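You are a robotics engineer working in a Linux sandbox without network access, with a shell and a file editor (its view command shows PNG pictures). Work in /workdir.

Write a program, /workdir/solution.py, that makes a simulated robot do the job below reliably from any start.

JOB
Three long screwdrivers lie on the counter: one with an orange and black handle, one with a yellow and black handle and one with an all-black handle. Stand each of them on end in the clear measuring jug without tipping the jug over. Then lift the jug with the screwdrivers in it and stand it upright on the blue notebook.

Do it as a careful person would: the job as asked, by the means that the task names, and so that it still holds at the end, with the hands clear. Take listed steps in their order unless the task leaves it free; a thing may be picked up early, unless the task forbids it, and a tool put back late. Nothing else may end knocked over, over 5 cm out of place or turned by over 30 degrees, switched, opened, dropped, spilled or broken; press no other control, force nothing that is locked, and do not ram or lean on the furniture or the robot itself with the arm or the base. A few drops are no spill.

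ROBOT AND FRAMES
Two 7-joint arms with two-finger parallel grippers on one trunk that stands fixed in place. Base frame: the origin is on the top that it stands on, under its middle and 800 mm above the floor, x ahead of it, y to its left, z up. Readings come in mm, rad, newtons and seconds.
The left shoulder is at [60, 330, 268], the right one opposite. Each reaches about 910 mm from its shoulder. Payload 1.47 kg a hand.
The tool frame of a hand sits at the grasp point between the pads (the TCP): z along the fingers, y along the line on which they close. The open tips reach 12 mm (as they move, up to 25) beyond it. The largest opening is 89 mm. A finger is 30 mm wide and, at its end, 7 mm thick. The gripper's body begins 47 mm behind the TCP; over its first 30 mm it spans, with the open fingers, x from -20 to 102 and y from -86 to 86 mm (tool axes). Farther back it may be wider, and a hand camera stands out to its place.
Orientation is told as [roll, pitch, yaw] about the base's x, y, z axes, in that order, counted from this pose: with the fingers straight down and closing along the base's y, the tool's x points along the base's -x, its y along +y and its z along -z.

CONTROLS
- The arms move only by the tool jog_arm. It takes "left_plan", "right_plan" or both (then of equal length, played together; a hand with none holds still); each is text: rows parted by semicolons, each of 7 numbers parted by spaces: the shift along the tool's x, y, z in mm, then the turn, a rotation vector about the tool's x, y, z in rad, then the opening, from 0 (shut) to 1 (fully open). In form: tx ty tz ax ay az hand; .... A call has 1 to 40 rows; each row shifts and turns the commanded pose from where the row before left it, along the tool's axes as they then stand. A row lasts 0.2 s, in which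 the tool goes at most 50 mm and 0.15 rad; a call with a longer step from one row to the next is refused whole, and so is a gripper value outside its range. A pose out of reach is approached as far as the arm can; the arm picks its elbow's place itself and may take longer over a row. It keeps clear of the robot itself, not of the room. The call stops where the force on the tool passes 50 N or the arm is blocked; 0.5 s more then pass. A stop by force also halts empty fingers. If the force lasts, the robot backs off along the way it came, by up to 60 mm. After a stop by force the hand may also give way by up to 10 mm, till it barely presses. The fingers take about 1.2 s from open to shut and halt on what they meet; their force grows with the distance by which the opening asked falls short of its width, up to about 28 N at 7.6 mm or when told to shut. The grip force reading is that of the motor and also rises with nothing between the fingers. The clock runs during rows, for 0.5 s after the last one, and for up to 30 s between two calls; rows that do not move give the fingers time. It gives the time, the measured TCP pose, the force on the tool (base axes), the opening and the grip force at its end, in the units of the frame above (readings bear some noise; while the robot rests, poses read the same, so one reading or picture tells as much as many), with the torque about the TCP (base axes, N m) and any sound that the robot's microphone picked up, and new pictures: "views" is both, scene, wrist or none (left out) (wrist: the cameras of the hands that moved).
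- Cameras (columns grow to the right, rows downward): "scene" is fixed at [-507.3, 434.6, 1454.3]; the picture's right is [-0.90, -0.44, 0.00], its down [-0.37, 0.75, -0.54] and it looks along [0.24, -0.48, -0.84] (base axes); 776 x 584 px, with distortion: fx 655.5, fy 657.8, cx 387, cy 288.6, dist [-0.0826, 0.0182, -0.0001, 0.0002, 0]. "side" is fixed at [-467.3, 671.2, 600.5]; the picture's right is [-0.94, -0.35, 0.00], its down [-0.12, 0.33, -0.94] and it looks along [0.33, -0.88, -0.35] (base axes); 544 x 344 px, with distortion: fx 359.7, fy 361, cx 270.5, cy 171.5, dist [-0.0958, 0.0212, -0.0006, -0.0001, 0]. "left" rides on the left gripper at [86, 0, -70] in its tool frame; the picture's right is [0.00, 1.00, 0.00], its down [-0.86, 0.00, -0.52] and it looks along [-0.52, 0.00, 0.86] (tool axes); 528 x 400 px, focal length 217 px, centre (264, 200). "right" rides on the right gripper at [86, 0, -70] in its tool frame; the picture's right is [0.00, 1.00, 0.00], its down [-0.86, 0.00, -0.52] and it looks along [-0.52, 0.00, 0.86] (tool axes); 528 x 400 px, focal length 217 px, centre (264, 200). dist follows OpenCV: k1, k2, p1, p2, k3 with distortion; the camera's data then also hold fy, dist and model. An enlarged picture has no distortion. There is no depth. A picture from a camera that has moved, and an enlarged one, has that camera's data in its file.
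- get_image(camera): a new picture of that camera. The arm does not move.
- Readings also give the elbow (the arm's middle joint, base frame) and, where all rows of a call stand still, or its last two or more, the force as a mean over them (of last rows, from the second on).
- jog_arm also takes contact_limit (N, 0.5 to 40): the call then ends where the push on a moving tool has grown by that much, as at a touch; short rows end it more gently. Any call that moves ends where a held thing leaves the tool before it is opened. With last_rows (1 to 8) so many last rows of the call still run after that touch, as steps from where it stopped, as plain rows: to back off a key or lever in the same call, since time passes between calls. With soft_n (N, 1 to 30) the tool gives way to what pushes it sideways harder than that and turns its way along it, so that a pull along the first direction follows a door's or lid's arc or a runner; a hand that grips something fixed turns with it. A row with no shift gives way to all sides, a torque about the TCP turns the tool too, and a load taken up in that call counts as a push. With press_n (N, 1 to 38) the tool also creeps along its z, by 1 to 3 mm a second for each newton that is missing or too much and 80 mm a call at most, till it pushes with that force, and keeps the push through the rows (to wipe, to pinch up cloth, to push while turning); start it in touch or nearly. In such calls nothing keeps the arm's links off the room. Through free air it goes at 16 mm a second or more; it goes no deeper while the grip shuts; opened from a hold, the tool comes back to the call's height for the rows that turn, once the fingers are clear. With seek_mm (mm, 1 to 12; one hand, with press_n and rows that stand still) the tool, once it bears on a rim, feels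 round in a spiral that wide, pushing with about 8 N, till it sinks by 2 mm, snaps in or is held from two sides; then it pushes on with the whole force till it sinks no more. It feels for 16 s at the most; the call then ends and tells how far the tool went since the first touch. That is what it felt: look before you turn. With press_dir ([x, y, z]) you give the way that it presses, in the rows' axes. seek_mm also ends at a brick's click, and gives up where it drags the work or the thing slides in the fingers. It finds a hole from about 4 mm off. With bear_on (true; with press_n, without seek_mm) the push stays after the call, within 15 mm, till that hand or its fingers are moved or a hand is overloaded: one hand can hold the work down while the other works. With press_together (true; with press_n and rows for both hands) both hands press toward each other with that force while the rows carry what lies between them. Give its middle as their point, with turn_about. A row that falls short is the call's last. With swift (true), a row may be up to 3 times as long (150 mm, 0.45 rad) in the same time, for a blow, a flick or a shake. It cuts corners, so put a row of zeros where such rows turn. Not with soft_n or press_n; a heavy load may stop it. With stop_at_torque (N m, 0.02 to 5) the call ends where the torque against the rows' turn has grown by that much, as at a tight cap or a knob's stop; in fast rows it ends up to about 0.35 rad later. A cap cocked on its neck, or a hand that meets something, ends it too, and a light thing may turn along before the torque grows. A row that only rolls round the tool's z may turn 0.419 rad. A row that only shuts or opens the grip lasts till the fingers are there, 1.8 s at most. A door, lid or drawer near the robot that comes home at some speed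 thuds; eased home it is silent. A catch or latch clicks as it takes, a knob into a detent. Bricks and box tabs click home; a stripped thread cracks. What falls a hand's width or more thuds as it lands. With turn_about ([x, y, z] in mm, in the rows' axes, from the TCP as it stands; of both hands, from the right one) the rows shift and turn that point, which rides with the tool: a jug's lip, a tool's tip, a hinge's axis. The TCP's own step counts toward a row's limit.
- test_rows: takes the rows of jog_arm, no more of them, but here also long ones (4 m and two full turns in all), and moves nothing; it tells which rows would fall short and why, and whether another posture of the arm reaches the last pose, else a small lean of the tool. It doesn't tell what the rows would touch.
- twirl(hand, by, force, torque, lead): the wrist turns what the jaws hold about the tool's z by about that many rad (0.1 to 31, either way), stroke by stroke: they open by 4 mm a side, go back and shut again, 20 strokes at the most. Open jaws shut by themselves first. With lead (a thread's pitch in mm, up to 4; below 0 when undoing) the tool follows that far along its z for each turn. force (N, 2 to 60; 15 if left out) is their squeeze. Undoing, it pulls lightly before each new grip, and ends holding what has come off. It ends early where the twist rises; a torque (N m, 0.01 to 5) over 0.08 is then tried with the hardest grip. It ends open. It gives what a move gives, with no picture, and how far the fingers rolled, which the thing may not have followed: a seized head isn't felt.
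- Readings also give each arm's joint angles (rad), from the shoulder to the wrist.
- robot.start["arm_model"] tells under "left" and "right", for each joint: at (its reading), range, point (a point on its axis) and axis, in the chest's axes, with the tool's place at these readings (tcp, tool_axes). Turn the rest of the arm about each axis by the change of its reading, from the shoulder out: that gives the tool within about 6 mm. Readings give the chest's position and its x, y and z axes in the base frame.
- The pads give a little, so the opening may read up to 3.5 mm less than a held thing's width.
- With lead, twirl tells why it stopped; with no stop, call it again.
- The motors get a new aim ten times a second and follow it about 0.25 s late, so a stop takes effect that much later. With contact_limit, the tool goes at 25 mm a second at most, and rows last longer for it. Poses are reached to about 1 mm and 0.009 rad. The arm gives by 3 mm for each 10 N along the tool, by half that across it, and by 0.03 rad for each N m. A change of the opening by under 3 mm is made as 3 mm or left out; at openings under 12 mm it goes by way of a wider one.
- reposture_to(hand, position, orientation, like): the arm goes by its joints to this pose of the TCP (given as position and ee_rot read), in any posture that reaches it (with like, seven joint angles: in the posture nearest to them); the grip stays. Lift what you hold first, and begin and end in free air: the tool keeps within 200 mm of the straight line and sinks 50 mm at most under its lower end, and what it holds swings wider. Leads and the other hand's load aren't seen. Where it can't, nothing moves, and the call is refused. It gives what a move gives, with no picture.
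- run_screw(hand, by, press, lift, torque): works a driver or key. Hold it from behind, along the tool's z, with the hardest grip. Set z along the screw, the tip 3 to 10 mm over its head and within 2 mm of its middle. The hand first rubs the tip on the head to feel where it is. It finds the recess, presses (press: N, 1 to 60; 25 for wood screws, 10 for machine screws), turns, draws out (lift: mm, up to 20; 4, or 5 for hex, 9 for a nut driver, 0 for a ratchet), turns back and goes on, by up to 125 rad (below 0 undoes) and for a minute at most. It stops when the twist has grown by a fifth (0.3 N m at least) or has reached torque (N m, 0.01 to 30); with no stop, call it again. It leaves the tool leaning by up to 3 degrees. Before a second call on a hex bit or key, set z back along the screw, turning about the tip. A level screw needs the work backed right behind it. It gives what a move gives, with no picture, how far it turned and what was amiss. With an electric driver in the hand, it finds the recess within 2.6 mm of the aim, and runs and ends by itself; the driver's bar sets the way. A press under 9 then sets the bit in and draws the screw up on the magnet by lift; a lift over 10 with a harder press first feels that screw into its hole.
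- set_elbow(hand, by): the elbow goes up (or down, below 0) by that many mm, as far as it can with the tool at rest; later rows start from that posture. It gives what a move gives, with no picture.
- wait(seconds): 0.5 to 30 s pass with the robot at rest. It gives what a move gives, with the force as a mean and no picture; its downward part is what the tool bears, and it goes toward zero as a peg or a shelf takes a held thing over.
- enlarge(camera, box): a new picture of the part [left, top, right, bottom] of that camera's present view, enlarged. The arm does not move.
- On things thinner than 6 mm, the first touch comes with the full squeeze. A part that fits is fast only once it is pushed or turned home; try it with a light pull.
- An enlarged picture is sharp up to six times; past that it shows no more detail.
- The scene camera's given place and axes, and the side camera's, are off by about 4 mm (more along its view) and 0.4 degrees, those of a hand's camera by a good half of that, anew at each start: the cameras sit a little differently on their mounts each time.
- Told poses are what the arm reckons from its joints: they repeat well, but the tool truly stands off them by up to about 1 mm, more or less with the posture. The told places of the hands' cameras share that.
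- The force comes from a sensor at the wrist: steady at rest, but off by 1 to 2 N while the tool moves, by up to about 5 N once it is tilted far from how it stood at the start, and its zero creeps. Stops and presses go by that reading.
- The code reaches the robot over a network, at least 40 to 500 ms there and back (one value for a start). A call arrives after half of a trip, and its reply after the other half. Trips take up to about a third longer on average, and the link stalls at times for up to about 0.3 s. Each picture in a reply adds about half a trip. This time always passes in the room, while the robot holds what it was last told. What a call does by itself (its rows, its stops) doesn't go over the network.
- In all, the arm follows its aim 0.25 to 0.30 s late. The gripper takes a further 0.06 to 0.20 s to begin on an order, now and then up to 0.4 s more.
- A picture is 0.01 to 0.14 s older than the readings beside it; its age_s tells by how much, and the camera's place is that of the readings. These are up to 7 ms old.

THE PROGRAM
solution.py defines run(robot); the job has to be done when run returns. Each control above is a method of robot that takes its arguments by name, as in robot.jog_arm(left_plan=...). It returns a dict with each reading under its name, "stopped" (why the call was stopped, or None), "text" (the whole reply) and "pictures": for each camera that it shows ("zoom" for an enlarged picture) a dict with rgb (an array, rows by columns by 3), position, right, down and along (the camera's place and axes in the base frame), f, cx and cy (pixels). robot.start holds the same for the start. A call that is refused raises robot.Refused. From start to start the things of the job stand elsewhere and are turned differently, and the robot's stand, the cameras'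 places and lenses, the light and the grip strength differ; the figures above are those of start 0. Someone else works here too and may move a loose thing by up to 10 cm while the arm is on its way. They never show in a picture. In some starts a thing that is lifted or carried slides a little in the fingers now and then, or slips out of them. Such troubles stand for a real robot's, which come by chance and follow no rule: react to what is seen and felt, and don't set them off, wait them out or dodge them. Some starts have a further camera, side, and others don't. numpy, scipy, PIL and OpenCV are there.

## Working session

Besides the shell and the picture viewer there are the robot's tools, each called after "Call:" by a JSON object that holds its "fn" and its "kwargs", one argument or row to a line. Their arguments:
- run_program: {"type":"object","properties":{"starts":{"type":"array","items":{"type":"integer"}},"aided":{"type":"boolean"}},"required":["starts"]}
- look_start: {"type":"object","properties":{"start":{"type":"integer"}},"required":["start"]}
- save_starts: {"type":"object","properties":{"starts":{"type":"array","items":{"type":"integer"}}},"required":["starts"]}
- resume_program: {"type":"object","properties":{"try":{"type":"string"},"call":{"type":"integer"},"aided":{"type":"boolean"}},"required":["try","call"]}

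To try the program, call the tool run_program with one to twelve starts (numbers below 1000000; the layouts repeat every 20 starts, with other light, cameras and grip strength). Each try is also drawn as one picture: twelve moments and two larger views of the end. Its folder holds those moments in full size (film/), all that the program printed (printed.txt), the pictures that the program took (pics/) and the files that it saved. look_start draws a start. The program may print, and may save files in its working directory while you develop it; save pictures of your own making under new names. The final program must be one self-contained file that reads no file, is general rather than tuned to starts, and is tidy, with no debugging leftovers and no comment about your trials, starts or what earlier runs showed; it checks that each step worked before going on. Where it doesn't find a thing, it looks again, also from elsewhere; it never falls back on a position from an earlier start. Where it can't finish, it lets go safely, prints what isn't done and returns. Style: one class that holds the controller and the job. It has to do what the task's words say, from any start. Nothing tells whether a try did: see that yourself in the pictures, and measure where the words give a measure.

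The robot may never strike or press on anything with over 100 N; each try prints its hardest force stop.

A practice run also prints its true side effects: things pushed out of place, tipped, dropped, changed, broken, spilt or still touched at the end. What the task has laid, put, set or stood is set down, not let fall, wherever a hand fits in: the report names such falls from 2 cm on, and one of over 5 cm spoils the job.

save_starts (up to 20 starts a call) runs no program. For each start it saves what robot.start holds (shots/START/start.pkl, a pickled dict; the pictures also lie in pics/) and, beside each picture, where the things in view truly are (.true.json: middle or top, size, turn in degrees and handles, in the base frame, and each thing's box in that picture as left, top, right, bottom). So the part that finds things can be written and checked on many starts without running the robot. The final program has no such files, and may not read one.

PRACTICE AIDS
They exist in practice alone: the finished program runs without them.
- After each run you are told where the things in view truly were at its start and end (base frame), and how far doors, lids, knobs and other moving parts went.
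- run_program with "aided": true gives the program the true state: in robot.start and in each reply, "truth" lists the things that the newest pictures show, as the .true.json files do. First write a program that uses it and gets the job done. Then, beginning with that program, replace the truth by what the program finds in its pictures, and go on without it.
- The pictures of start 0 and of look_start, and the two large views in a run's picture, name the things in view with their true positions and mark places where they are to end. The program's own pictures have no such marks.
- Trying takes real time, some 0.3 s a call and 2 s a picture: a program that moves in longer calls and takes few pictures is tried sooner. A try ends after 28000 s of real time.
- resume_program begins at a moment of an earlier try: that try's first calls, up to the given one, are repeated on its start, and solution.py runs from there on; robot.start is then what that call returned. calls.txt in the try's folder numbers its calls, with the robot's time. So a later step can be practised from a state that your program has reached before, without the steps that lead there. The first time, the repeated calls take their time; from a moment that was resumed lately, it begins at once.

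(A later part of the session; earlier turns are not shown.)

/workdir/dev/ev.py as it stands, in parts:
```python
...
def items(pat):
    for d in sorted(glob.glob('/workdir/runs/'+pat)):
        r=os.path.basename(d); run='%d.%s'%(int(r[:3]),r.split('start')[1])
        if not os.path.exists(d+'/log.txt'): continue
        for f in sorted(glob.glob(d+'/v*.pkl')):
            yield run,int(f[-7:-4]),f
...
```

Call:
{"fn": "run_program", "kwargs": {
  "starts": [88,89,90,91,92,93,94,95,96,97,98,99]
}}

```text
start 88: the program ran to its end; ended at 507 s after 233 calls; force stops 0; side effects: none; picture: runs/026_start88/film.png
truly, at the start (base frame, mm): cross screwdriver middle [286.0, 159.0, 16.0], turned 27.0 degrees; measuring jug middle [469.0, 537.0, 73.0], turned -4.0 degrees; flat screwdriver middle [402.0, 324.0, 15.0], turned -4.0 degrees; nut driver middle [264.0, 481.0, 15.0], turned -43.0 degrees; notebook middle [660.0, 620.0, 7.0], turned -2.0 degrees; 60 watt test bulb middle [480.0, 100.0, 96.0], turned 180.0 degrees; test lamp middle [480.0, 100.0, 34.0], turned 180.0 degrees; test lamp cord middle [333.0, 84.0, 5.0]; counter test board fuse middle [610.0, 162.0, 70.0], turned -90.0 degrees; test lamp's white plug middle [211.0, 39.0, 19.0], turned -155.0 degrees; shut inverter's mains plug middle [210.0, -71.0, 19.0], turned 173.0 degrees
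truly, at the end (base frame, mm): cross screwdriver middle [679.0, 588.0, 115.0], turned 136.0 degrees; measuring jug middle [667.0, 628.0, 86.0], turned 59.0 degrees; flat screwdriver middle [692.0, 622.0, 121.0], turned -131.0 degrees; nut driver middle [628.0, 588.0, 129.0], turned 43.0 degrees; notebook middle [660.0, 620.0, 7.0], turned -2.0 degrees; shut inverter's cover middle [324.0, -320.0, 88.0], turned -90.0 degrees; shut inverter's cover screw middle [439.0, -190.0, 146.0], turned -90.0 degrees; shut inverter fuse cap middle [478.0, -420.0, 83.0], turned -90.0 degrees; shut inverter's cover screw middle [209.0, -190.0, 146.0], turned -90.0 degrees; shut inverter middle [340.0, -320.0, 76.0], turned -90.0 degrees; pen middle [660.0, 430.0, 5.0], turned -10.0 degrees; shut inverter charge rate switch middle [171.0, -410.0, 109.0], turned to -11.0 degrees (shut -11.0, open 11.0); shut inverter power switch middle [171.0, -230.0, 109.0], turned to -11.0 degrees (shut -11.0, open 11.0); black wing nut middle [370.0, -692.0, 229.0], turned -90.0 degrees; shut inverter's red lead middle [444.0, -468.0, 9.0]; red wing nut middle [270.0, -692.0, 229.0], turned -90.0 degrees
truly, parts that move: shut inverter power switch turns from -11 (shut) to 11 (open) degrees: -11 at the start, -11 to -11 on the way, -11 at the end; shut inverter charge rate switch turns from -11 (shut) to 11 (open) degrees: -11 at the start, -11 to -11 on the way, -11 at the end; left counter socket switch turns from -11 (shut) to 11 (open) degrees: -11 at the start, -11 to -11 on the way, -11 at the end; right counter socket switch turns from -11 (shut) to 11 (open) degrees: -11 at the start, -11 to -11 on the way, -11 at the end; screwdriver drawer slides from 0 (shut) to 360 (open) mm: 0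 at the start, 0 to 0 on the way, 0 at the end
Setback: the orange screwdriver has to be taken anew.
Setback: the orange screwdriver has to be taken anew.
Setback: the orange screwdriver does not land on the jug's floor.
Setback: the orange screwdriver has slipped out.
Done.

start 89: the program ran to its end; ended at 395 s after 174 calls; force stops 0; side effects: none; picture: runs/026_start89/film.png
truly, at the start (base frame, mm): cross screwdriver middle [320.0, 170.0, 15.0], turned -180.0 degrees; measuring jug middle [520.0, 355.0, 73.0], turned -90.0 degrees; flat screwdriver middle [300.0, 290.0, 15.0], turned -180.0 degrees; nut driver middle [300.0, 450.0, 15.0], turned -180.0 degrees; notebook middle [660.0, 570.0, 7.0], turned -2.0 degrees; 60 watt test bulb middle [480.0, 50.0, 96.0], turned -180.0 degrees; shut inverter's cover screw middle [210.0, -240.0, 146.0], turned -90.0 degrees; test lamp cord middle [190.0, 48.0, 24.0]; test lamp's white plug middle [211.0, -11.0, 19.0], turned -35.0 degrees; test lamp middle [480.0, 50.0, 34.0], turned -180.0 degrees; shut inverter's mains plug middle [211.0, -121.0, 19.0], turned 173.0 degrees
truly, at the end (base frame, mm): cross screwdriver middle [680.0, 588.0, 117.0], turned -77.0 degrees; measuring jug middle [640.0, 584.0, 86.0], turned 117.0 degrees; flat screwdriver middle [651.0, 609.0, 121.0], turned -74.0 degrees; nut driver middle [668.0, 536.0, 124.0], turned 92.0 degrees; notebook middle [660.0, 570.0, 7.0], turned -2.0 degrees; shut inverter's cover screw middle [439.0, -500.0, 146.0], turned -90.0 degrees; shut inverter's cover middle [324.0, -370.0, 88.0], turned -90.0 degrees; shut inverter fuse cap middle [479.0, -470.0, 83.0], turned -90.0 degrees; black wing nut middle [370.0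, -742.0, 229.0], turned -90.0 degrees; red wing nut middle [270.0, -742.0, 229.0], turned -90.0 degrees; shut inverter middle [340.0, -370.0, 76.0], turned -90.0 degrees; shut inverter's cover screw middle [210.0, -240.0, 146.0], turned -90.0 degrees; pen middle [660.0, 380.0, 5.0], turned -10.0 degrees; shut inverter power switch middle [171.0, -280.0, 109.0], turned to -11.0 degrees (shut -11.0, open 11.0); shut inverter's red lead middle [444.0, -518.0, 9.0]; shut inverter's black lead middle [468.0, -534.0, 9.0]
truly, parts that move: shut inverter power switch turns from -11 (shut) to 11 (open) degrees: -11 at the start, -11 to -11 on the way, -11 at the end; screwdriver drawer slides from 0 (shut) to 360 (open) mm: 0 at the start, 0 to 0 on the way, 0 at the end
Setback: the hand does not get down to the yellow screwdriver.
Setback: the orange screwdriver does not land on the jug's floor.
Done.

start 90: the program ran to its end; ended at 293 s after 140 calls; force stops 0; side effects: none; picture: runs/026_start90/film.png
truly, at the start (base frame, mm): cross screwdriver middle [314.0, 45.0, 15.0], turned -98.0 degrees; measuring jug middle [504.0, 124.0, 73.0], turned -3.0 degrees; flat screwdriver middle [139.0, 156.0, 15.0], turned 36.0 degrees; nut driver middle [370.0, 257.0, 15.0], turned -19.0 degrees; notebook middle [578.0, 476.0, 7.0], turned 51.0 degrees; 60 watt test bulb middle [480.0, -100.0, 96.0], turned 180.0 degrees
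truly, at the end (base frame, mm): cross screwdriver middle [556.0, 480.0, 106.0], turned 16.0 degrees; measuring jug middle [590.0, 480.0, 86.0], turned -5.0 degrees; flat screwdriver middle [608.0, 500.0, 124.0], turned -153.0 degrees; nut driver middle [584.0, 445.0, 128.0], turned 93.0 degrees; notebook middle [578.0, 476.0, 7.0], turned 51.0 degrees; pen middle [660.0, 230.0, 5.0], turned -10.0 degrees
Done.

start 91: the program ran to its end; ended at 282 s after 137 calls; force stops 0; side effects: none; picture: runs/026_start91/film.png
truly, at the start (base frame, mm): cross screwdriver middle [227.0, 204.0, 15.0], turned -107.0 degrees; measuring jug middle [446.0, 361.0, 73.0], turned -125.0 degrees; flat screwdriver middle [140.0, 432.0, 15.0], turned 170.0 degrees; nut driver middle [78.0, 591.0, 15.0], turned 138.0 degrees; notebook middle [501.0, 665.0, 7.0], turned 21.0 degrees; 60 watt test bulb middle [480.0, 100.0, 96.0], turned 180.0 degrees; shut inverter's cover screw middle [439.0, -190.0, 146.0], turned -90.0 degrees; test lamp middle [480.0, 100.0, 34.0], turned 180.0 degrees; test lamp cord middle [332.0, 84.0, 5.0]; test lamp's white plug middle [211.0, 39.0, 19.0], turned -8.0 degrees; counter test board fuse middle [610.0, 162.0, 70.0], turned -90.0 degrees; shut inverter's mains plug middle [210.0, -71.0, 19.0], turned 173.0 degrees; right counter socket switch middle [671.0, 8.0, 58.0], turned to -11.0 degrees (shut -11.0, open 11.0); left counter socket switch middle [671.0, 85.0, 58.0], turned to -11.0 degrees (shut -11.0, open 11.0); shut inverter power switch middle [171.0, -230.0, 109.0], turned to -11.0 degrees (shut -11.0, open 11.0); shut inverter's cover middle [324.0, -320.0, 88.0], turned -90.0 degrees
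truly, at the end (base frame, mm): cross screwdriver middle [478.0, 696.0, 117.0], turned -50.0 degrees; measuring jug middle [488.0, 651.0, 86.0], turned -126.0 degrees; flat screwdriver middle [525.0, 682.0, 123.0], turned -152.0 degrees; nut driver middle [466.0, 638.0, 128.0], turned 15.0 degrees; notebook middle [501.0, 665.0, 7.0], turned 21.0 degrees; shut inverter's cover middle [324.0, -320.0, 88.0], turned -90.0 degrees; shut inverter's cover screw middle [439.0, -190.0, 146.0], turned -90.0 degrees; shut inverter fuse cap middle [478.0, -420.0, 83.0], turned -90.0 degrees; shut inverter's cover screw middle [209.0, -190.0, 146.0], turned -90.0 degrees; shut inverter middle [340.0, -320.0, 76.0], turned -90.0 degrees; shut inverter charge rate switch middle [171.0, -410.0, 109.0], turned to -11.0 degrees (shut -11.0, open 11.0); shut inverter power switch middle [171.0, -230.0, 109.0], turned to -11.0 degrees (shut -11.0, open 11.0); pen middle [660.0, 430.0, 5.0], turned -10.0 degrees; black wing nut middle [370.0, -692.0, 229.0], turned -90.0 degrees; shut inverter's red lead middle [444.0, -468.0, 9.0]; red wing nut middle [270.0, -692.0, 229.0], turned -90.0 degrees
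truly, parts that move: right counter socket switch turns from -11 (shut) to 11 (open) degrees: -11 at the start, -11 to -11 on the way, -11 at the end; left counter socket switch turns from -11 (shut) to 11 (open) degrees: -11 at the start, -11 to -11 on the way, -11 at the end; shut inverter power switch turns from -11 (shut) to 11 (open) degrees: -11 at the start, -11 to -11 on the way, -11 at the end; shut inverter charge rate switch turns from -11 (shut) to 11 (open) degrees: -11 at the start, -11 to -11 on the way, -11 at the end
Done.

start 92: the program ran to its end; ended at 298 s after 141 calls; force stops 0; side effects: none; picture: runs/026_start92/film.png
truly, at the start (base frame, mm): cross screwdriver middle [294.0, 216.0, 15.0], turned 38.0 degrees; measuring jug middle [449.0, 463.0, 73.0], turned -146.0 degrees; flat screwdriver middle [136.0, 420.0, 15.0], turned 180.0 degrees; nut driver middle [432.0, 618.0, 15.0], turned 178.0 degrees; notebook middle [660.0, 620.0, 7.0], turned -2.0 degrees; 60 watt test bulb middle [480.0, 100.0, 96.0], turned -180.0 degrees; test lamp middle [480.0, 100.0, 34.0], turned -180.0 degrees; counter test board fuse middle [610.0, 162.0, 70.0], turned -90.0 degrees; test lamp's white plug middle [211.0, 39.0, 19.0], turned -37.0 degrees; shut inverter's mains plug middle [210.0, -71.0, 19.0], turned 173.0 degrees; test lamp cord middle [187.0, 91.0, 24.0]
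truly, at the end (base frame, mm): cross screwdriver middle [632.0, 591.0, 117.0], turned 68.0 degrees; measuring jug middle [636.0, 616.0, 86.0], turned -143.0 degrees; flat screwdriver middle [656.0, 657.0, 124.0], turned -111.0 degrees; nut driver middle [680.0, 609.0, 130.0], turned 144.0 degrees; notebook middle [660.0, 620.0, 7.0], turned -2.0 degrees; red wing nut middle [270.0, -692.0, 229.0], turned -90.0 degrees; orange vent cap of cell 4 middle [278.0, -775.0, 212.0], turned -90.0 degrees; orange vent cap of cell 5 middle [278.0, -830.0, 212.0], turned -90.0 degrees; shut inverter's cover screw middle [209.0, -450.0, 146.0], turned -90.0 degrees; orange vent cap of cell 6 middle [278.0, -885.0, 212.0], turned -90.0 degrees; pen middle [660.0, 430.0, 5.0], turned -10.0 degrees; orange vent cap of cell 2 middle [362.0, -830.0, 212.0], turned -90.0 degrees; shut inverter charge rate switch middle [171.0, -410.0, 109.0], turned to -11.0 degrees (shut -11.0, open 11.0); blue test battery middle [320.0, -790.0, 117.0], turned -90.0 degrees; orange vent cap of cell 3 middle [362.0, -885.0, 212.0], turned -90.0 degrees; shut inverter's black lug middle [204.0, -595.0, 5.0], turned 180.0 degrees
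truly, parts that move: left counter socket switch turns from -11 (shut) to 11 (open) degrees: -11 at the start, -11 to -11 on the way, -11 at the end; screwdriver drawer slides from 0 (shut) to 360 (open) mm: 0 at the start, 0 to 0 on the way, 0 at the end; shut inverter charge rate switch turns from -11 (shut) to 11 (open) degrees: -11 at the start, -11 to -11 on the way, -11 at the end
Setback: the hand does not get down to the black screwdriver.
Done.

start 93: the program ran to its end; ended at 415 s after 175 calls; force stops 0; side effects: none; picture: runs/026_start93/film.png
truly, at the start (base frame, mm): cross screwdriver middle [351.0, 155.0, 16.0], turned 100.0 degrees; measuring jug middle [520.0, 405.0, 73.0], turned -90.0 degrees; flat screwdriver middle [314.0, 388.0, 15.0], turned -9.0 degrees; nut driver middle [130.0, 624.0, 15.0], turned -174.0 degrees; notebook middle [515.0, 646.0, 7.0], turned 101.0 degrees; 60 watt test bulb middle [480.0, 100.0, 96.0], turned 180.0 degrees; shut inverter's cover screw middle [209.0, -190.0, 146.0], turned -90.0 degrees; shut inverter's cover screw middle [439.0, -190.0, 146.0], turned -90.0 degrees; test lamp's white plug middle [211.0, 39.0, 19.0], turned -25.0 degrees; test lamp cord middle [344.0, 81.0, 5.0]; shut inverter's mains plug middle [210.0, -71.0, 19.0], turned 173.0 degrees; test lamp middle [480.0, 100.0, 34.0], turned 180.0 degrees; shut inverter power switch middle [171.0, -230.0, 109.0], turned to -11.0 degrees (shut -11.0, open 11.0); shut inverter's cover middle [324.0, -320.0, 88.0], turned -90.0 degrees; counter test board fuse middle [610.0, 162.0, 70.0], turned -90.0 degrees
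truly, at the end (base frame, mm): cross screwdriver middle [492.0, 631.0, 115.0], turned 52.0 degrees; measuring jug middle [514.0, 641.0, 86.0], turned -90.0 degrees; flat screwdriver middle [500.0, 683.0, 116.0], turned -31.0 degrees; nut driver middle [534.0, 628.0, 131.0], turned 142.0 degrees; notebook middle [515.0, 646.0, 7.0], turned 101.0 degrees; shut inverter's cover screw middle [439.0, -450.0, 146.0], turned -90.0 degrees; black wing nut middle [370.0, -692.0, 229.0], turned -90.0 degrees; red wing nut middle [270.0, -692.0, 229.0], turned -90.0 degrees; shut inverter's cover middle [324.0, -320.0, 88.0], turned -90.0 degrees; shut inverter fuse cap middle [478.0, -420.0, 83.0], turned -90.0 degrees; shut inverter charge rate switch middle [171.0, -410.0, 109.0], turned to -11.0 degrees (shut -11.0, open 11.0); shut inverter middle [340.0, -320.0, 76.0], turned -90.0 degrees; orange vent cap of cell 1 middle [362.0, -775.0, 212.0], turned -90.0 degrees; pen middle [660.0, 430.0, 5.0], turned -10.0 degrees; shut inverter's cover screw middle [439.0, -190.0, 146.0], turned -90.0 degrees; orange vent cap of cell 4 middle [278.0, -775.0, 212.0], turned -90.0 degrees
truly, parts that move: shut inverter power switch turns from -11 (shut) to 11 (open) degrees: -11 at the start, -11 to -11 on the way, -11 at the end; shut inverter charge rate switch turns from -11 (shut) to 11 (open) degrees: -11 at the start, -11 to -11 on the way, -11 at the end; left counter socket switch turns from -11 (shut) to 11 (open) degrees: -11 at the start, -11 to -11 on the way, -11 at the end; right counter socket switch turns from -11 (shut) to 11 (open) degrees: -11 at the start, -11 to -11 on the way, -11 at the end
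Setback: the yellow screwdriver has to be taken anew.
Setback: the orange screwdriver has slipped out.
Done.

start 94: the program ran to its end; ended at 319 s after 146 calls; force stops 0; side effects: none; picture: runs/026_start94/film.png
truly, at the start (base frame, mm): cross screwdriver middle [273.0, 175.0, 19.0], turned -179.0 degrees; measuring jug middle [495.0, 520.0, 73.0], turned -92.0 degrees; flat screwdriver middle [264.0, 287.0, 15.0], turned -170.0 degrees; nut driver middle [347.0, 544.0, 15.0], turned -80.0 degrees; notebook middle [511.0, 708.0, 7.0], turned -92.0 degrees; 60 watt test bulb middle [480.0, 100.0, 96.0], turned 180.0 degrees; shut inverter's cover screw middle [209.0, -190.0, 146.0], turned -90.0 degrees; test lamp's white plug middle [210.0, 39.0, 19.0], turned -162.0 degrees; test lamp cord middle [341.0, 72.0, 7.0]
truly, at the end (base frame, mm): cross screwdriver middle [510.0, 698.0, 103.0], turned 80.0 degrees; measuring jug middle [518.0, 691.0, 86.0], turned -96.0 degrees; flat screwdriver middle [487.0, 721.0, 123.0], turned -25.0 degrees; nut driver middle [539.0, 739.0, 132.0], turned -122.0 degrees; notebook middle [511.0, 708.0, 7.0], turned -92.0 degrees; shut inverter's cover screw middle [439.0, -450.0, 146.0], turned -90.0 degrees; black wing nut middle [370.0, -692.0, 229.0], turned -90.0 degrees; red wing nut middle [270.0, -692.0, 229.0], turned -90.0 degrees; shut inverter's cover middle [324.0, -320.0, 88.0], turned -90.0 degrees; shut inverter fuse cap middle [478.0, -420.0, 83.0], turned -90.0 degrees; shut inverter middle [340.0, -320.0, 76.0], turned -90.0 degrees; orange vent cap of cell 1 middle [362.0, -775.0, 212.0], turned -90.0 degrees; orange vent cap of cell 4 middle [278.0, -775.0, 212.0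], turned -90.0 degrees; shut inverter's red lead middle [444.0, -468.0, 9.0]; shut inverter's black lead middle [468.0, -484.0, 9.0]; lid middle [680.0, -650.0, 209.0], turned -90.0 degrees
truly, parts that move: shut inverter power switch turns from -11 (shut) to 11 (open) degrees: -11 at the start, -11 to -11 on the way, -11 at the end; right counter socket switch turns from -11 (shut) to 11 (open) degrees: -11 at the start, -11 to -11 on the way, -11 at the end; left counter socket switch turns from -11 (shut) to 11 (open) degrees: -11 at the start, -11 to -11 on the way, -11 at the end
Setback: the hand does not get down to the yellow screwdriver.
Done.

start 95: the program ran to its end; ended at 391 s after 161 calls; force stops 0; side effects: none; picture: runs/026_start95/film.png
truly, at the start (base frame, mm): cross screwdriver middle [289.0, 209.0, 15.0], turned -155.0 degrees; measuring jug middle [520.0, 405.0, 73.0], turned -90.0 degrees; flat screwdriver middle [320.0, 453.0, 15.0], turned -81.0 degrees; nut driver middle [96.0, 494.0, 15.0], turned -36.0 degrees; notebook middle [557.0, 637.0, 7.0], turned 30.0 degrees; 60 watt test bulb middle [480.0, 100.0, 96.0], turned -180.0 degrees; shut inverter's cover screw middle [209.0, -190.0, 146.0], turned -90.0 degrees; test lamp's white plug middle [211.0, 39.0, 19.0], turned -35.0 degrees; test lamp cord middle [190.0, 97.0, 24.0]; shut inverter's mains plug middle [210.0, -71.0, 19.0], turned 173.0 degrees; test lamp middle [480.0, 100.0, 34.0], turned -180.0 degrees; shut inverter power switch middle [171.0, -230.0, 109.0], turned to -11.0 degrees (shut -11.0, open 11.0)
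truly, at the end (base frame, mm): cross screwdriver middle [572.0, 610.0, 118.0], turned 162.0 degrees; measuring jug middle [554.0, 622.0, 86.0], turned -89.0 degrees; flat screwdriver middle [544.0, 676.0, 121.0], turned -135.0 degrees; nut driver middle [575.0, 663.0, 130.0], turned -137.0 degrees; notebook middle [557.0, 637.0, 7.0], turned 30.0 degrees; shut inverter's cover middle [324.0, -320.0, 88.0], turned -90.0 degrees; shut inverter's cover screw middle [209.0, -190.0, 146.0], turned -90.0 degrees; shut inverter's cover screw middle [439.0, -190.0, 146.0], turned -90.0 degrees; shut inverter charge rate switch middle [171.0, -410.0, 109.0], turned to -11.0 degrees (shut -11.0, open 11.0); shut inverter power switch middle [171.0, -230.0, 109.0], turned to -11.0 degrees (shut -11.0, open 11.0); shut inverter middle [340.0, -320.0, 76.0], turned -90.0 degrees; pen middle [660.0, 430.0, 5.0], turned -10.0 degrees; shut inverter fuse cap middle [478.0, -420.0, 83.0], turned -90.0 degrees; red wing nut middle [270.0, -692.0, 229.0], turned -90.0 degrees; black wing nut middle [370.0, -692.0, 229.0], turned -90.0 degrees; shut inverter's red lead middle [444.0, -468.0, 9.0]
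truly, parts that move: shut inverter power switch turns from -11 (shut) to 11 (open) degrees: -11 at the start, -11 to -11 on the way, -11 at the end; left cupboard door turns from 0 (shut) to 105 (open) degrees: 0 at the start, 0 to 0 on the way, 0 at the end; shut inverter charge rate switch turns from -11 (shut) to 11 (open) degrees: -11 at the start, -11 to -11 on the way, -11 at the end; left counter socket switch turns from -11 (shut) to 11 (open) degrees: -11 at the start, -11 to -11 on the way, -11 at the end
Setback: the hand does not get down to the black screwdriver.
Setback: the orange screwdriver has slipped out.
Done.

start 96: the program ran to its end; ended at 336 s after 141 calls; force stops 0; side effects: none; picture: runs/026_start96/film.png
truly, at the start (base frame, mm): cross screwdriver middle [287.0, -225.0, 16.0], turned 18.0 degrees; measuring jug middle [446.0, 46.0, 73.0], turned 173.0 degrees; flat screwdriver middle [229.0, -106.0, 15.0], turned 5.0 degrees; nut driver middle [359.0, 298.0, 15.0], turned 44.0 degrees; notebook middle [618.0, 250.0, 7.0], turned 121.0 degrees; 60 watt test bulb middle [480.0, -300.0, 96.0], turned 180.0 degrees; counter test board fuse middle [610.0, -238.0, 70.0], turned -90.0 degrees; test lamp middle [480.0, -300.0, 34.0], turned 180.0 degrees; test lamp cord middle [333.0, -316.0, 5.0]; open inverter's cover screw middle [647.0, -119.0, 10.0], turned -140.0 degrees
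truly, at the end (base frame, mm): cross screwdriver middle [645.0, 265.0, 117.0], turned -156.0 degrees; measuring jug middle [598.0, 247.0, 86.0], turned -159.0 degrees; flat screwdriver middle [611.0, 216.0, 119.0], turned 53.0 degrees; nut driver middle [574.0, 235.0, 130.0], turned 67.0 degrees; notebook middle [618.0, 250.0, 7.0], turned 121.0 degrees; pen middle [660.0, 30.0, 5.0], turned -10.0 degrees
Setback: the yellow screwdriver is not well between the fingers.
Done.

start 97: the program ran to its end; ended at 286 s after 137 calls; force stops 0; side effects: none; picture: runs/026_start97/film.png
truly, at the start (base frame, mm): cross screwdriver middle [290.0, 147.0, 17.0], turned 3.0 degrees; measuring jug middle [520.0, 405.0, 73.0], turned -90.0 degrees; flat screwdriver middle [334.0, 292.0, 15.0], turned 14.0 degrees; nut driver middle [112.0, 645.0, 15.0], turned -63.0 degrees; notebook middle [575.0, 627.0, 7.0], turned -1.0 degrees; 60 watt test bulb middle [480.0, 100.0, 96.0], turned 180.0 degrees; shut inverter's cover screw middle [209.0, -190.0, 146.0], turned -90.0 degrees; test lamp's white plug middle [211.0, 39.0, 19.0], turned -106.0 degrees; test lamp cord middle [335.0, 87.0, 5.0]; shut inverter's mains plug middle [210.0, -71.0, 19.0], turned 173.0 degrees; shut inverter power switch middle [171.0, -230.0, 109.0], turned to -11.0 degrees (shut -11.0, open 11.0); pen middle [660.0, 430.0, 5.0], turned -10.0 degrees; test lamp middle [480.0, 100.0, 34.0], turned 180.0 degrees; shut inverter's cover middle [324.0, -320.0, 88.0], turned -90.0 degrees; open inverter's cover screw middle [647.0, 281.0, 10.0], turned -140.0 degrees
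truly, at the end (base frame, mm): cross screwdriver middle [566.0, 649.0, 105.0], turned 12.0 degrees; measuring jug middle [571.0, 620.0, 86.0], turned -120.0 degrees; flat screwdriver middle [605.0, 654.0, 122.0], turned -163.0 degrees; nut driver middle [560.0, 604.0, 130.0], turned 47.0 degrees; notebook middle [575.0, 627.0, 7.0], turned -1.0 degrees; shut inverter's cover screw middle [439.0, -450.0, 146.0], turned -90.0 degrees; black wing nut middle [370.0, -692.0, 229.0], turned -90.0 degrees; shut inverter's cover screw middle [209.0, -450.0, 146.0], turned -90.0 degrees; red wing nut middle [270.0, -692.0, 229.0], turned -90.0 degrees; shut inverter's cover middle [324.0, -320.0, 88.0], turned -90.0 degrees; shut inverter fuse cap middle [478.0, -420.0, 83.0], turned -90.0 degrees; shut inverter middle [340.0, -320.0, 76.0], turned -90.0 degrees; orange vent cap of cell 1 middle [362.0, -775.0, 212.0], turned -90.0 degrees; orange vent cap of cell 4 middle [278.0, -775.0, 212.0], turned -90.0 degrees; shut inverter's red lead middle [444.0, -468.0, 9.0]; shut inverter's black lead middle [468.0, -484.0, 9.0]
truly, parts that move: shut inverter power switch turns from -11 (shut) to 11 (open) degrees: -11 at the start, -11 to -11 on the way, -11 at the end; left counter socket switch turns from -11 (shut) to 11 (open) degrees: -11 at the start, -11 to -11 on the way, -11 at the end; right counter socket switch turns from -11 (shut) to 11 (open) degrees: -11 at the start, -11 to -11 on the way, -11 at the end
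Done.

start 98: the program ran to its end; ended at 261 s after 130 calls; force stops 0; side effects: none; picture: runs/026_start98/film.png
truly, at the start (base frame, mm): cross screwdriver middle [297.0, -240.0, 16.0], turned 159.0 degrees; measuring jug middle [500.0, 34.0, 73.0], turned 92.0 degrees; flat screwdriver middle [148.0, -120.0, 15.0], turned 175.0 degrees; nut driver middle [355.0, 186.0, 15.0], turned -172.0 degrees; notebook middle [652.0, 281.0, 7.0], turned 5.0 degrees; 60 watt test bulb middle [480.0, -300.0, 96.0], turned 180.0 degrees
truly, at the end (base frame, mm): cross screwdriver middle [657.0, 286.0, 104.0], turned -104.0 degrees; measuring jug middle [645.0, 293.0, 86.0], turned 95.0 degrees; flat screwdriver middle [632.0, 264.0, 111.0], turned 55.0 degrees; nut driver middle [653.0, 238.0, 127.0], turned 68.0 degrees; notebook middle [652.0, 281.0, 7.0], turned 5.0 degrees; pen middle [660.0, 30.0, 5.0], turned -10.0 degrees
Done.

start 99: the program ran to its end; ended at 298 s after 142 calls; force stops 0; side effects: none; picture: runs/026_start99/film.png
truly, at the start (base frame, mm): cross screwdriver middle [305.0, 66.0, 11.0], turned 16.0 degrees; measuring jug middle [520.0, 305.0, 73.0], turned -90.0 degrees; flat screwdriver middle [194.0, 190.0, 15.0], turned -167.0 degrees; nut driver middle [194.0, 603.0, 15.0], turned 129.0 degrees; notebook middle [580.0, 567.0, 7.0], turned 80.0 degrees; 60 watt test bulb middle [480.0, 0.0, 96.0], turned 180.0 degrees; test lamp middle [480.0, 0.0, 34.0], turned 180.0 degrees; counter test board fuse middle [610.0, 62.0, 70.0], turned -90.0 degrees; test lamp cord middle [337.0, -23.0, 7.0]; shut inverter's cover screw middle [439.0, -290.0, 146.0], turned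 -90.0 degrees; test lamp's white plug middle [211.0, -61.0, 19.0], turned 15.0 degrees; left counter socket switch middle [671.0, -15.0, 58.0], turned to -11.0 degrees (shut -11.0, open 11.0); right counter socket switch middle [670.0, -92.0, 58.0], turned to -11.0 degrees (shut -11.0, open 11.0)
truly, at the end (base frame, mm): cross screwdriver middle [570.0, 549.0, 115.0], turned 45.0 degrees; measuring jug middle [580.0, 553.0, 86.0], turned -90.0 degrees; flat screwdriver middle [551.0, 584.0, 119.0], turned -23.0 degrees; nut driver middle [589.0, 606.0, 130.0], turned -92.0 degrees; notebook middle [580.0, 567.0, 7.0], turned 80.0 degrees; shut inverter's cover screw middle [439.0, -550.0, 146.0], turned -90.0 degrees; black wing nut middle [370.0, -792.0, 229.0], turned -90.0 degrees; shut inverter's cover middle [324.0, -420.0, 88.0], turned -90.0 degrees; shut inverter charge rate switch middle [171.0, -510.0, 109.0], turned to -11.0 degrees (shut -11.0, open 11.0); shut inverter fuse cap middle [478.0, -520.0, 83.0], turned -90.0 degrees; shut inverter middle [340.0, -420.0, 76.0], turned -90.0 degrees; orange vent cap of cell 1 middle [362.0, -875.0, 212.0], turned -90.0 degrees; shut inverter's cover screw middle [209.0, -290.0, 146.0], turned -90.0 degrees; shut inverter power switch middle [171.0, -330.0, 109.0], turned to -11.0 degrees (shut -11.0, open 11.0); shut inverter's red lug middle [203.0, -640.0, 5.0], turned 180.0 degrees; orange vent cap of cell 2 middle [362.0, -930.0, 212.0], turned -90.0 degrees
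truly, parts that move: left counter socket switch turns from -11 (shut) to 11 (open) degrees: -11 at the start, -11 to -11 on the way, -11 at the end; right counter socket switch turns from -11 (shut) to 11 (open) degrees: -11 at the start, -11 to -11 on the way, -11 at the end; shut inverter power switch turns from -11 (shut) to 11 (open) degrees: -11 at the start, -11 to -11 on the way, -11 at the end; shut inverter charge rate switch turns from -11 (shut) to 11 (open) degrees: -11 at the start, -11 to -11 on the way, -11 at the end; screwdriver drawer slides from 0 (shut) to 360 (open) mm: 0 at the start, 0 to 0 on the way, 0 at the end
Setback: the yellow screwdriver has slipped out.
Done.
```

```bash
cd /workdir; ls runs/026_start88 runs/026_start88/film | head -40; python - <<'E'
import cv2,numpy as np
ims=[]
for s in range(88,100):
    f=cv2.imread(f'runs/026_start{s}/film.png'); h,w=f.shape[:2]
    import glob
    p=sorted(glob.glob(f'runs/026_start{s}/pics/*zoom*.png'))
    im=cv2.imread(p[-2]); im=cv2.resize(im,(396,300)); cv2.putText(im,str(s),(5,22),0,.8,(255,255,255),2); ims.append(im)
cv2.imwrite('my/end026.png',np.vstack([np.hstack(ims[i:i+4]) for i in (0,4,8)]))
D={88:((667,628,59),(660,620,-2),(679,588,115),(692,622,121),(628,588,129)),
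89:((640,584,117),(660,570,-2),(680,588,117),(651,609,121),(668,536,124)),
90:((590,480,-5),(578,476,51),(556,480,106),(608,500,124),(584,445,128)),
91:((488,651,-126),(501,665,21),(478,696,117),(525,682,123),(466,638,128)),
92:((636,616,-143),(660,620,-2),(632,591,117),(656,657,124),(680,609,130)),
93:((514,641,-90),(515,646,101),(492,631,115),(500,683,116),(534,628,131)),
94:((518,691,-96),(511,708,-92),(510,698,103),(487,721,123),(539,739,132)),
95:((554,622,-89),(557,637,30),(572,610,118),(544,676,121),(575,663,130)),
96:((598,247,-159),(618,250,121),(645,265,117),(611,216,119),(574,235,130)),
97:((571,620,-120),(575,627,-1),(566,649,105),(605,654,122),(560,604,130)),
98:((645,293,95),(652,281,5),(657,286,104),(632,264,111),(653,238,127)),
99:((580,553,-90),(580,567,80),(570,549,115),(551,584,119),(589,606,130))}
for s,(j,n,*d) in D.items():
    y=np.radians(j[2]); c=np.array(j[:2])-15*np.array([np.cos(y),np.sin(y)]); a=np.radians(n[2]); o=np.array([[np.cos(a),np.sin(a)],[-np.sin(a),np.cos(a)]])@(c-n[:2])
    print(s,'foot inside notebook edge by %.0f mm'%(np.array([77.5,105])-49-np.abs(o)).min(),'| middles from jug axis',[round(float(np.hypot(*(np.array(p[:2])-c)))) for p in d],'| lean',[round(float(np.degrees(np.arccos(min((p[2]-17)/(L/2),1))))) for p,L in zip(d,(204,214,229))])
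E
```

```text
runs/026_start88:
calls.txt
film
film.png
pics
printed.txt
solution.py

runs/026_start88/film:
00_0s.png
01_38s.png
02_66s.png
03_97s.png
04_125s.png
05_172s.png
06_211s.png
07_285s.png
08_339s.png
09_431s.png
10_472s.png
11_507s.png
88 foot inside notebook edge by 28 mm | middles from jug axis [34, 33, 41] | lean [16, 14, 12]
89 foot inside notebook edge by 15 mm | middles from jug axis [37, 39, 41] | lean [11, 14, 21]
90 foot inside notebook edge by 26 mm | middles from jug axis [19, 38, 37] | lean [29, 0, 14]
91 foot inside notebook edge by 24 mm | middles from jug axis [38, 34, 40] | lean [11, 8, 14]
92 foot inside notebook edge by 16 mm | middles from jug axis [38, 33, 36] | lean [11, 0, 9]
93 foot inside notebook edge by 18 mm | middles from jug axis [33, 30, 34] | lean [16, 22, 5]
94 foot inside notebook edge by 27 mm | middles from jug axis [12, 36, 38] | lean [33, 8, 0]
95 foot inside notebook edge by 26 mm | middles from jug axis [33, 40, 34] | lean [8, 14, 9]
96 foot inside notebook edge by 23 mm | middles from jug axis [35, 36, 42] | lean [11, 18, 9]
97 foot inside notebook edge by 25 mm | middles from jug axis [20, 34, 34] | lean [30, 11, 9]
98 foot inside notebook edge by 23 mm | middles from jug axis [13, 20, 41] | lean [31, 29, 16]
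99 foot inside notebook edge by 28 mm | middles from jug axis [21, 33, 39] | lean [16, 18, 9]
```

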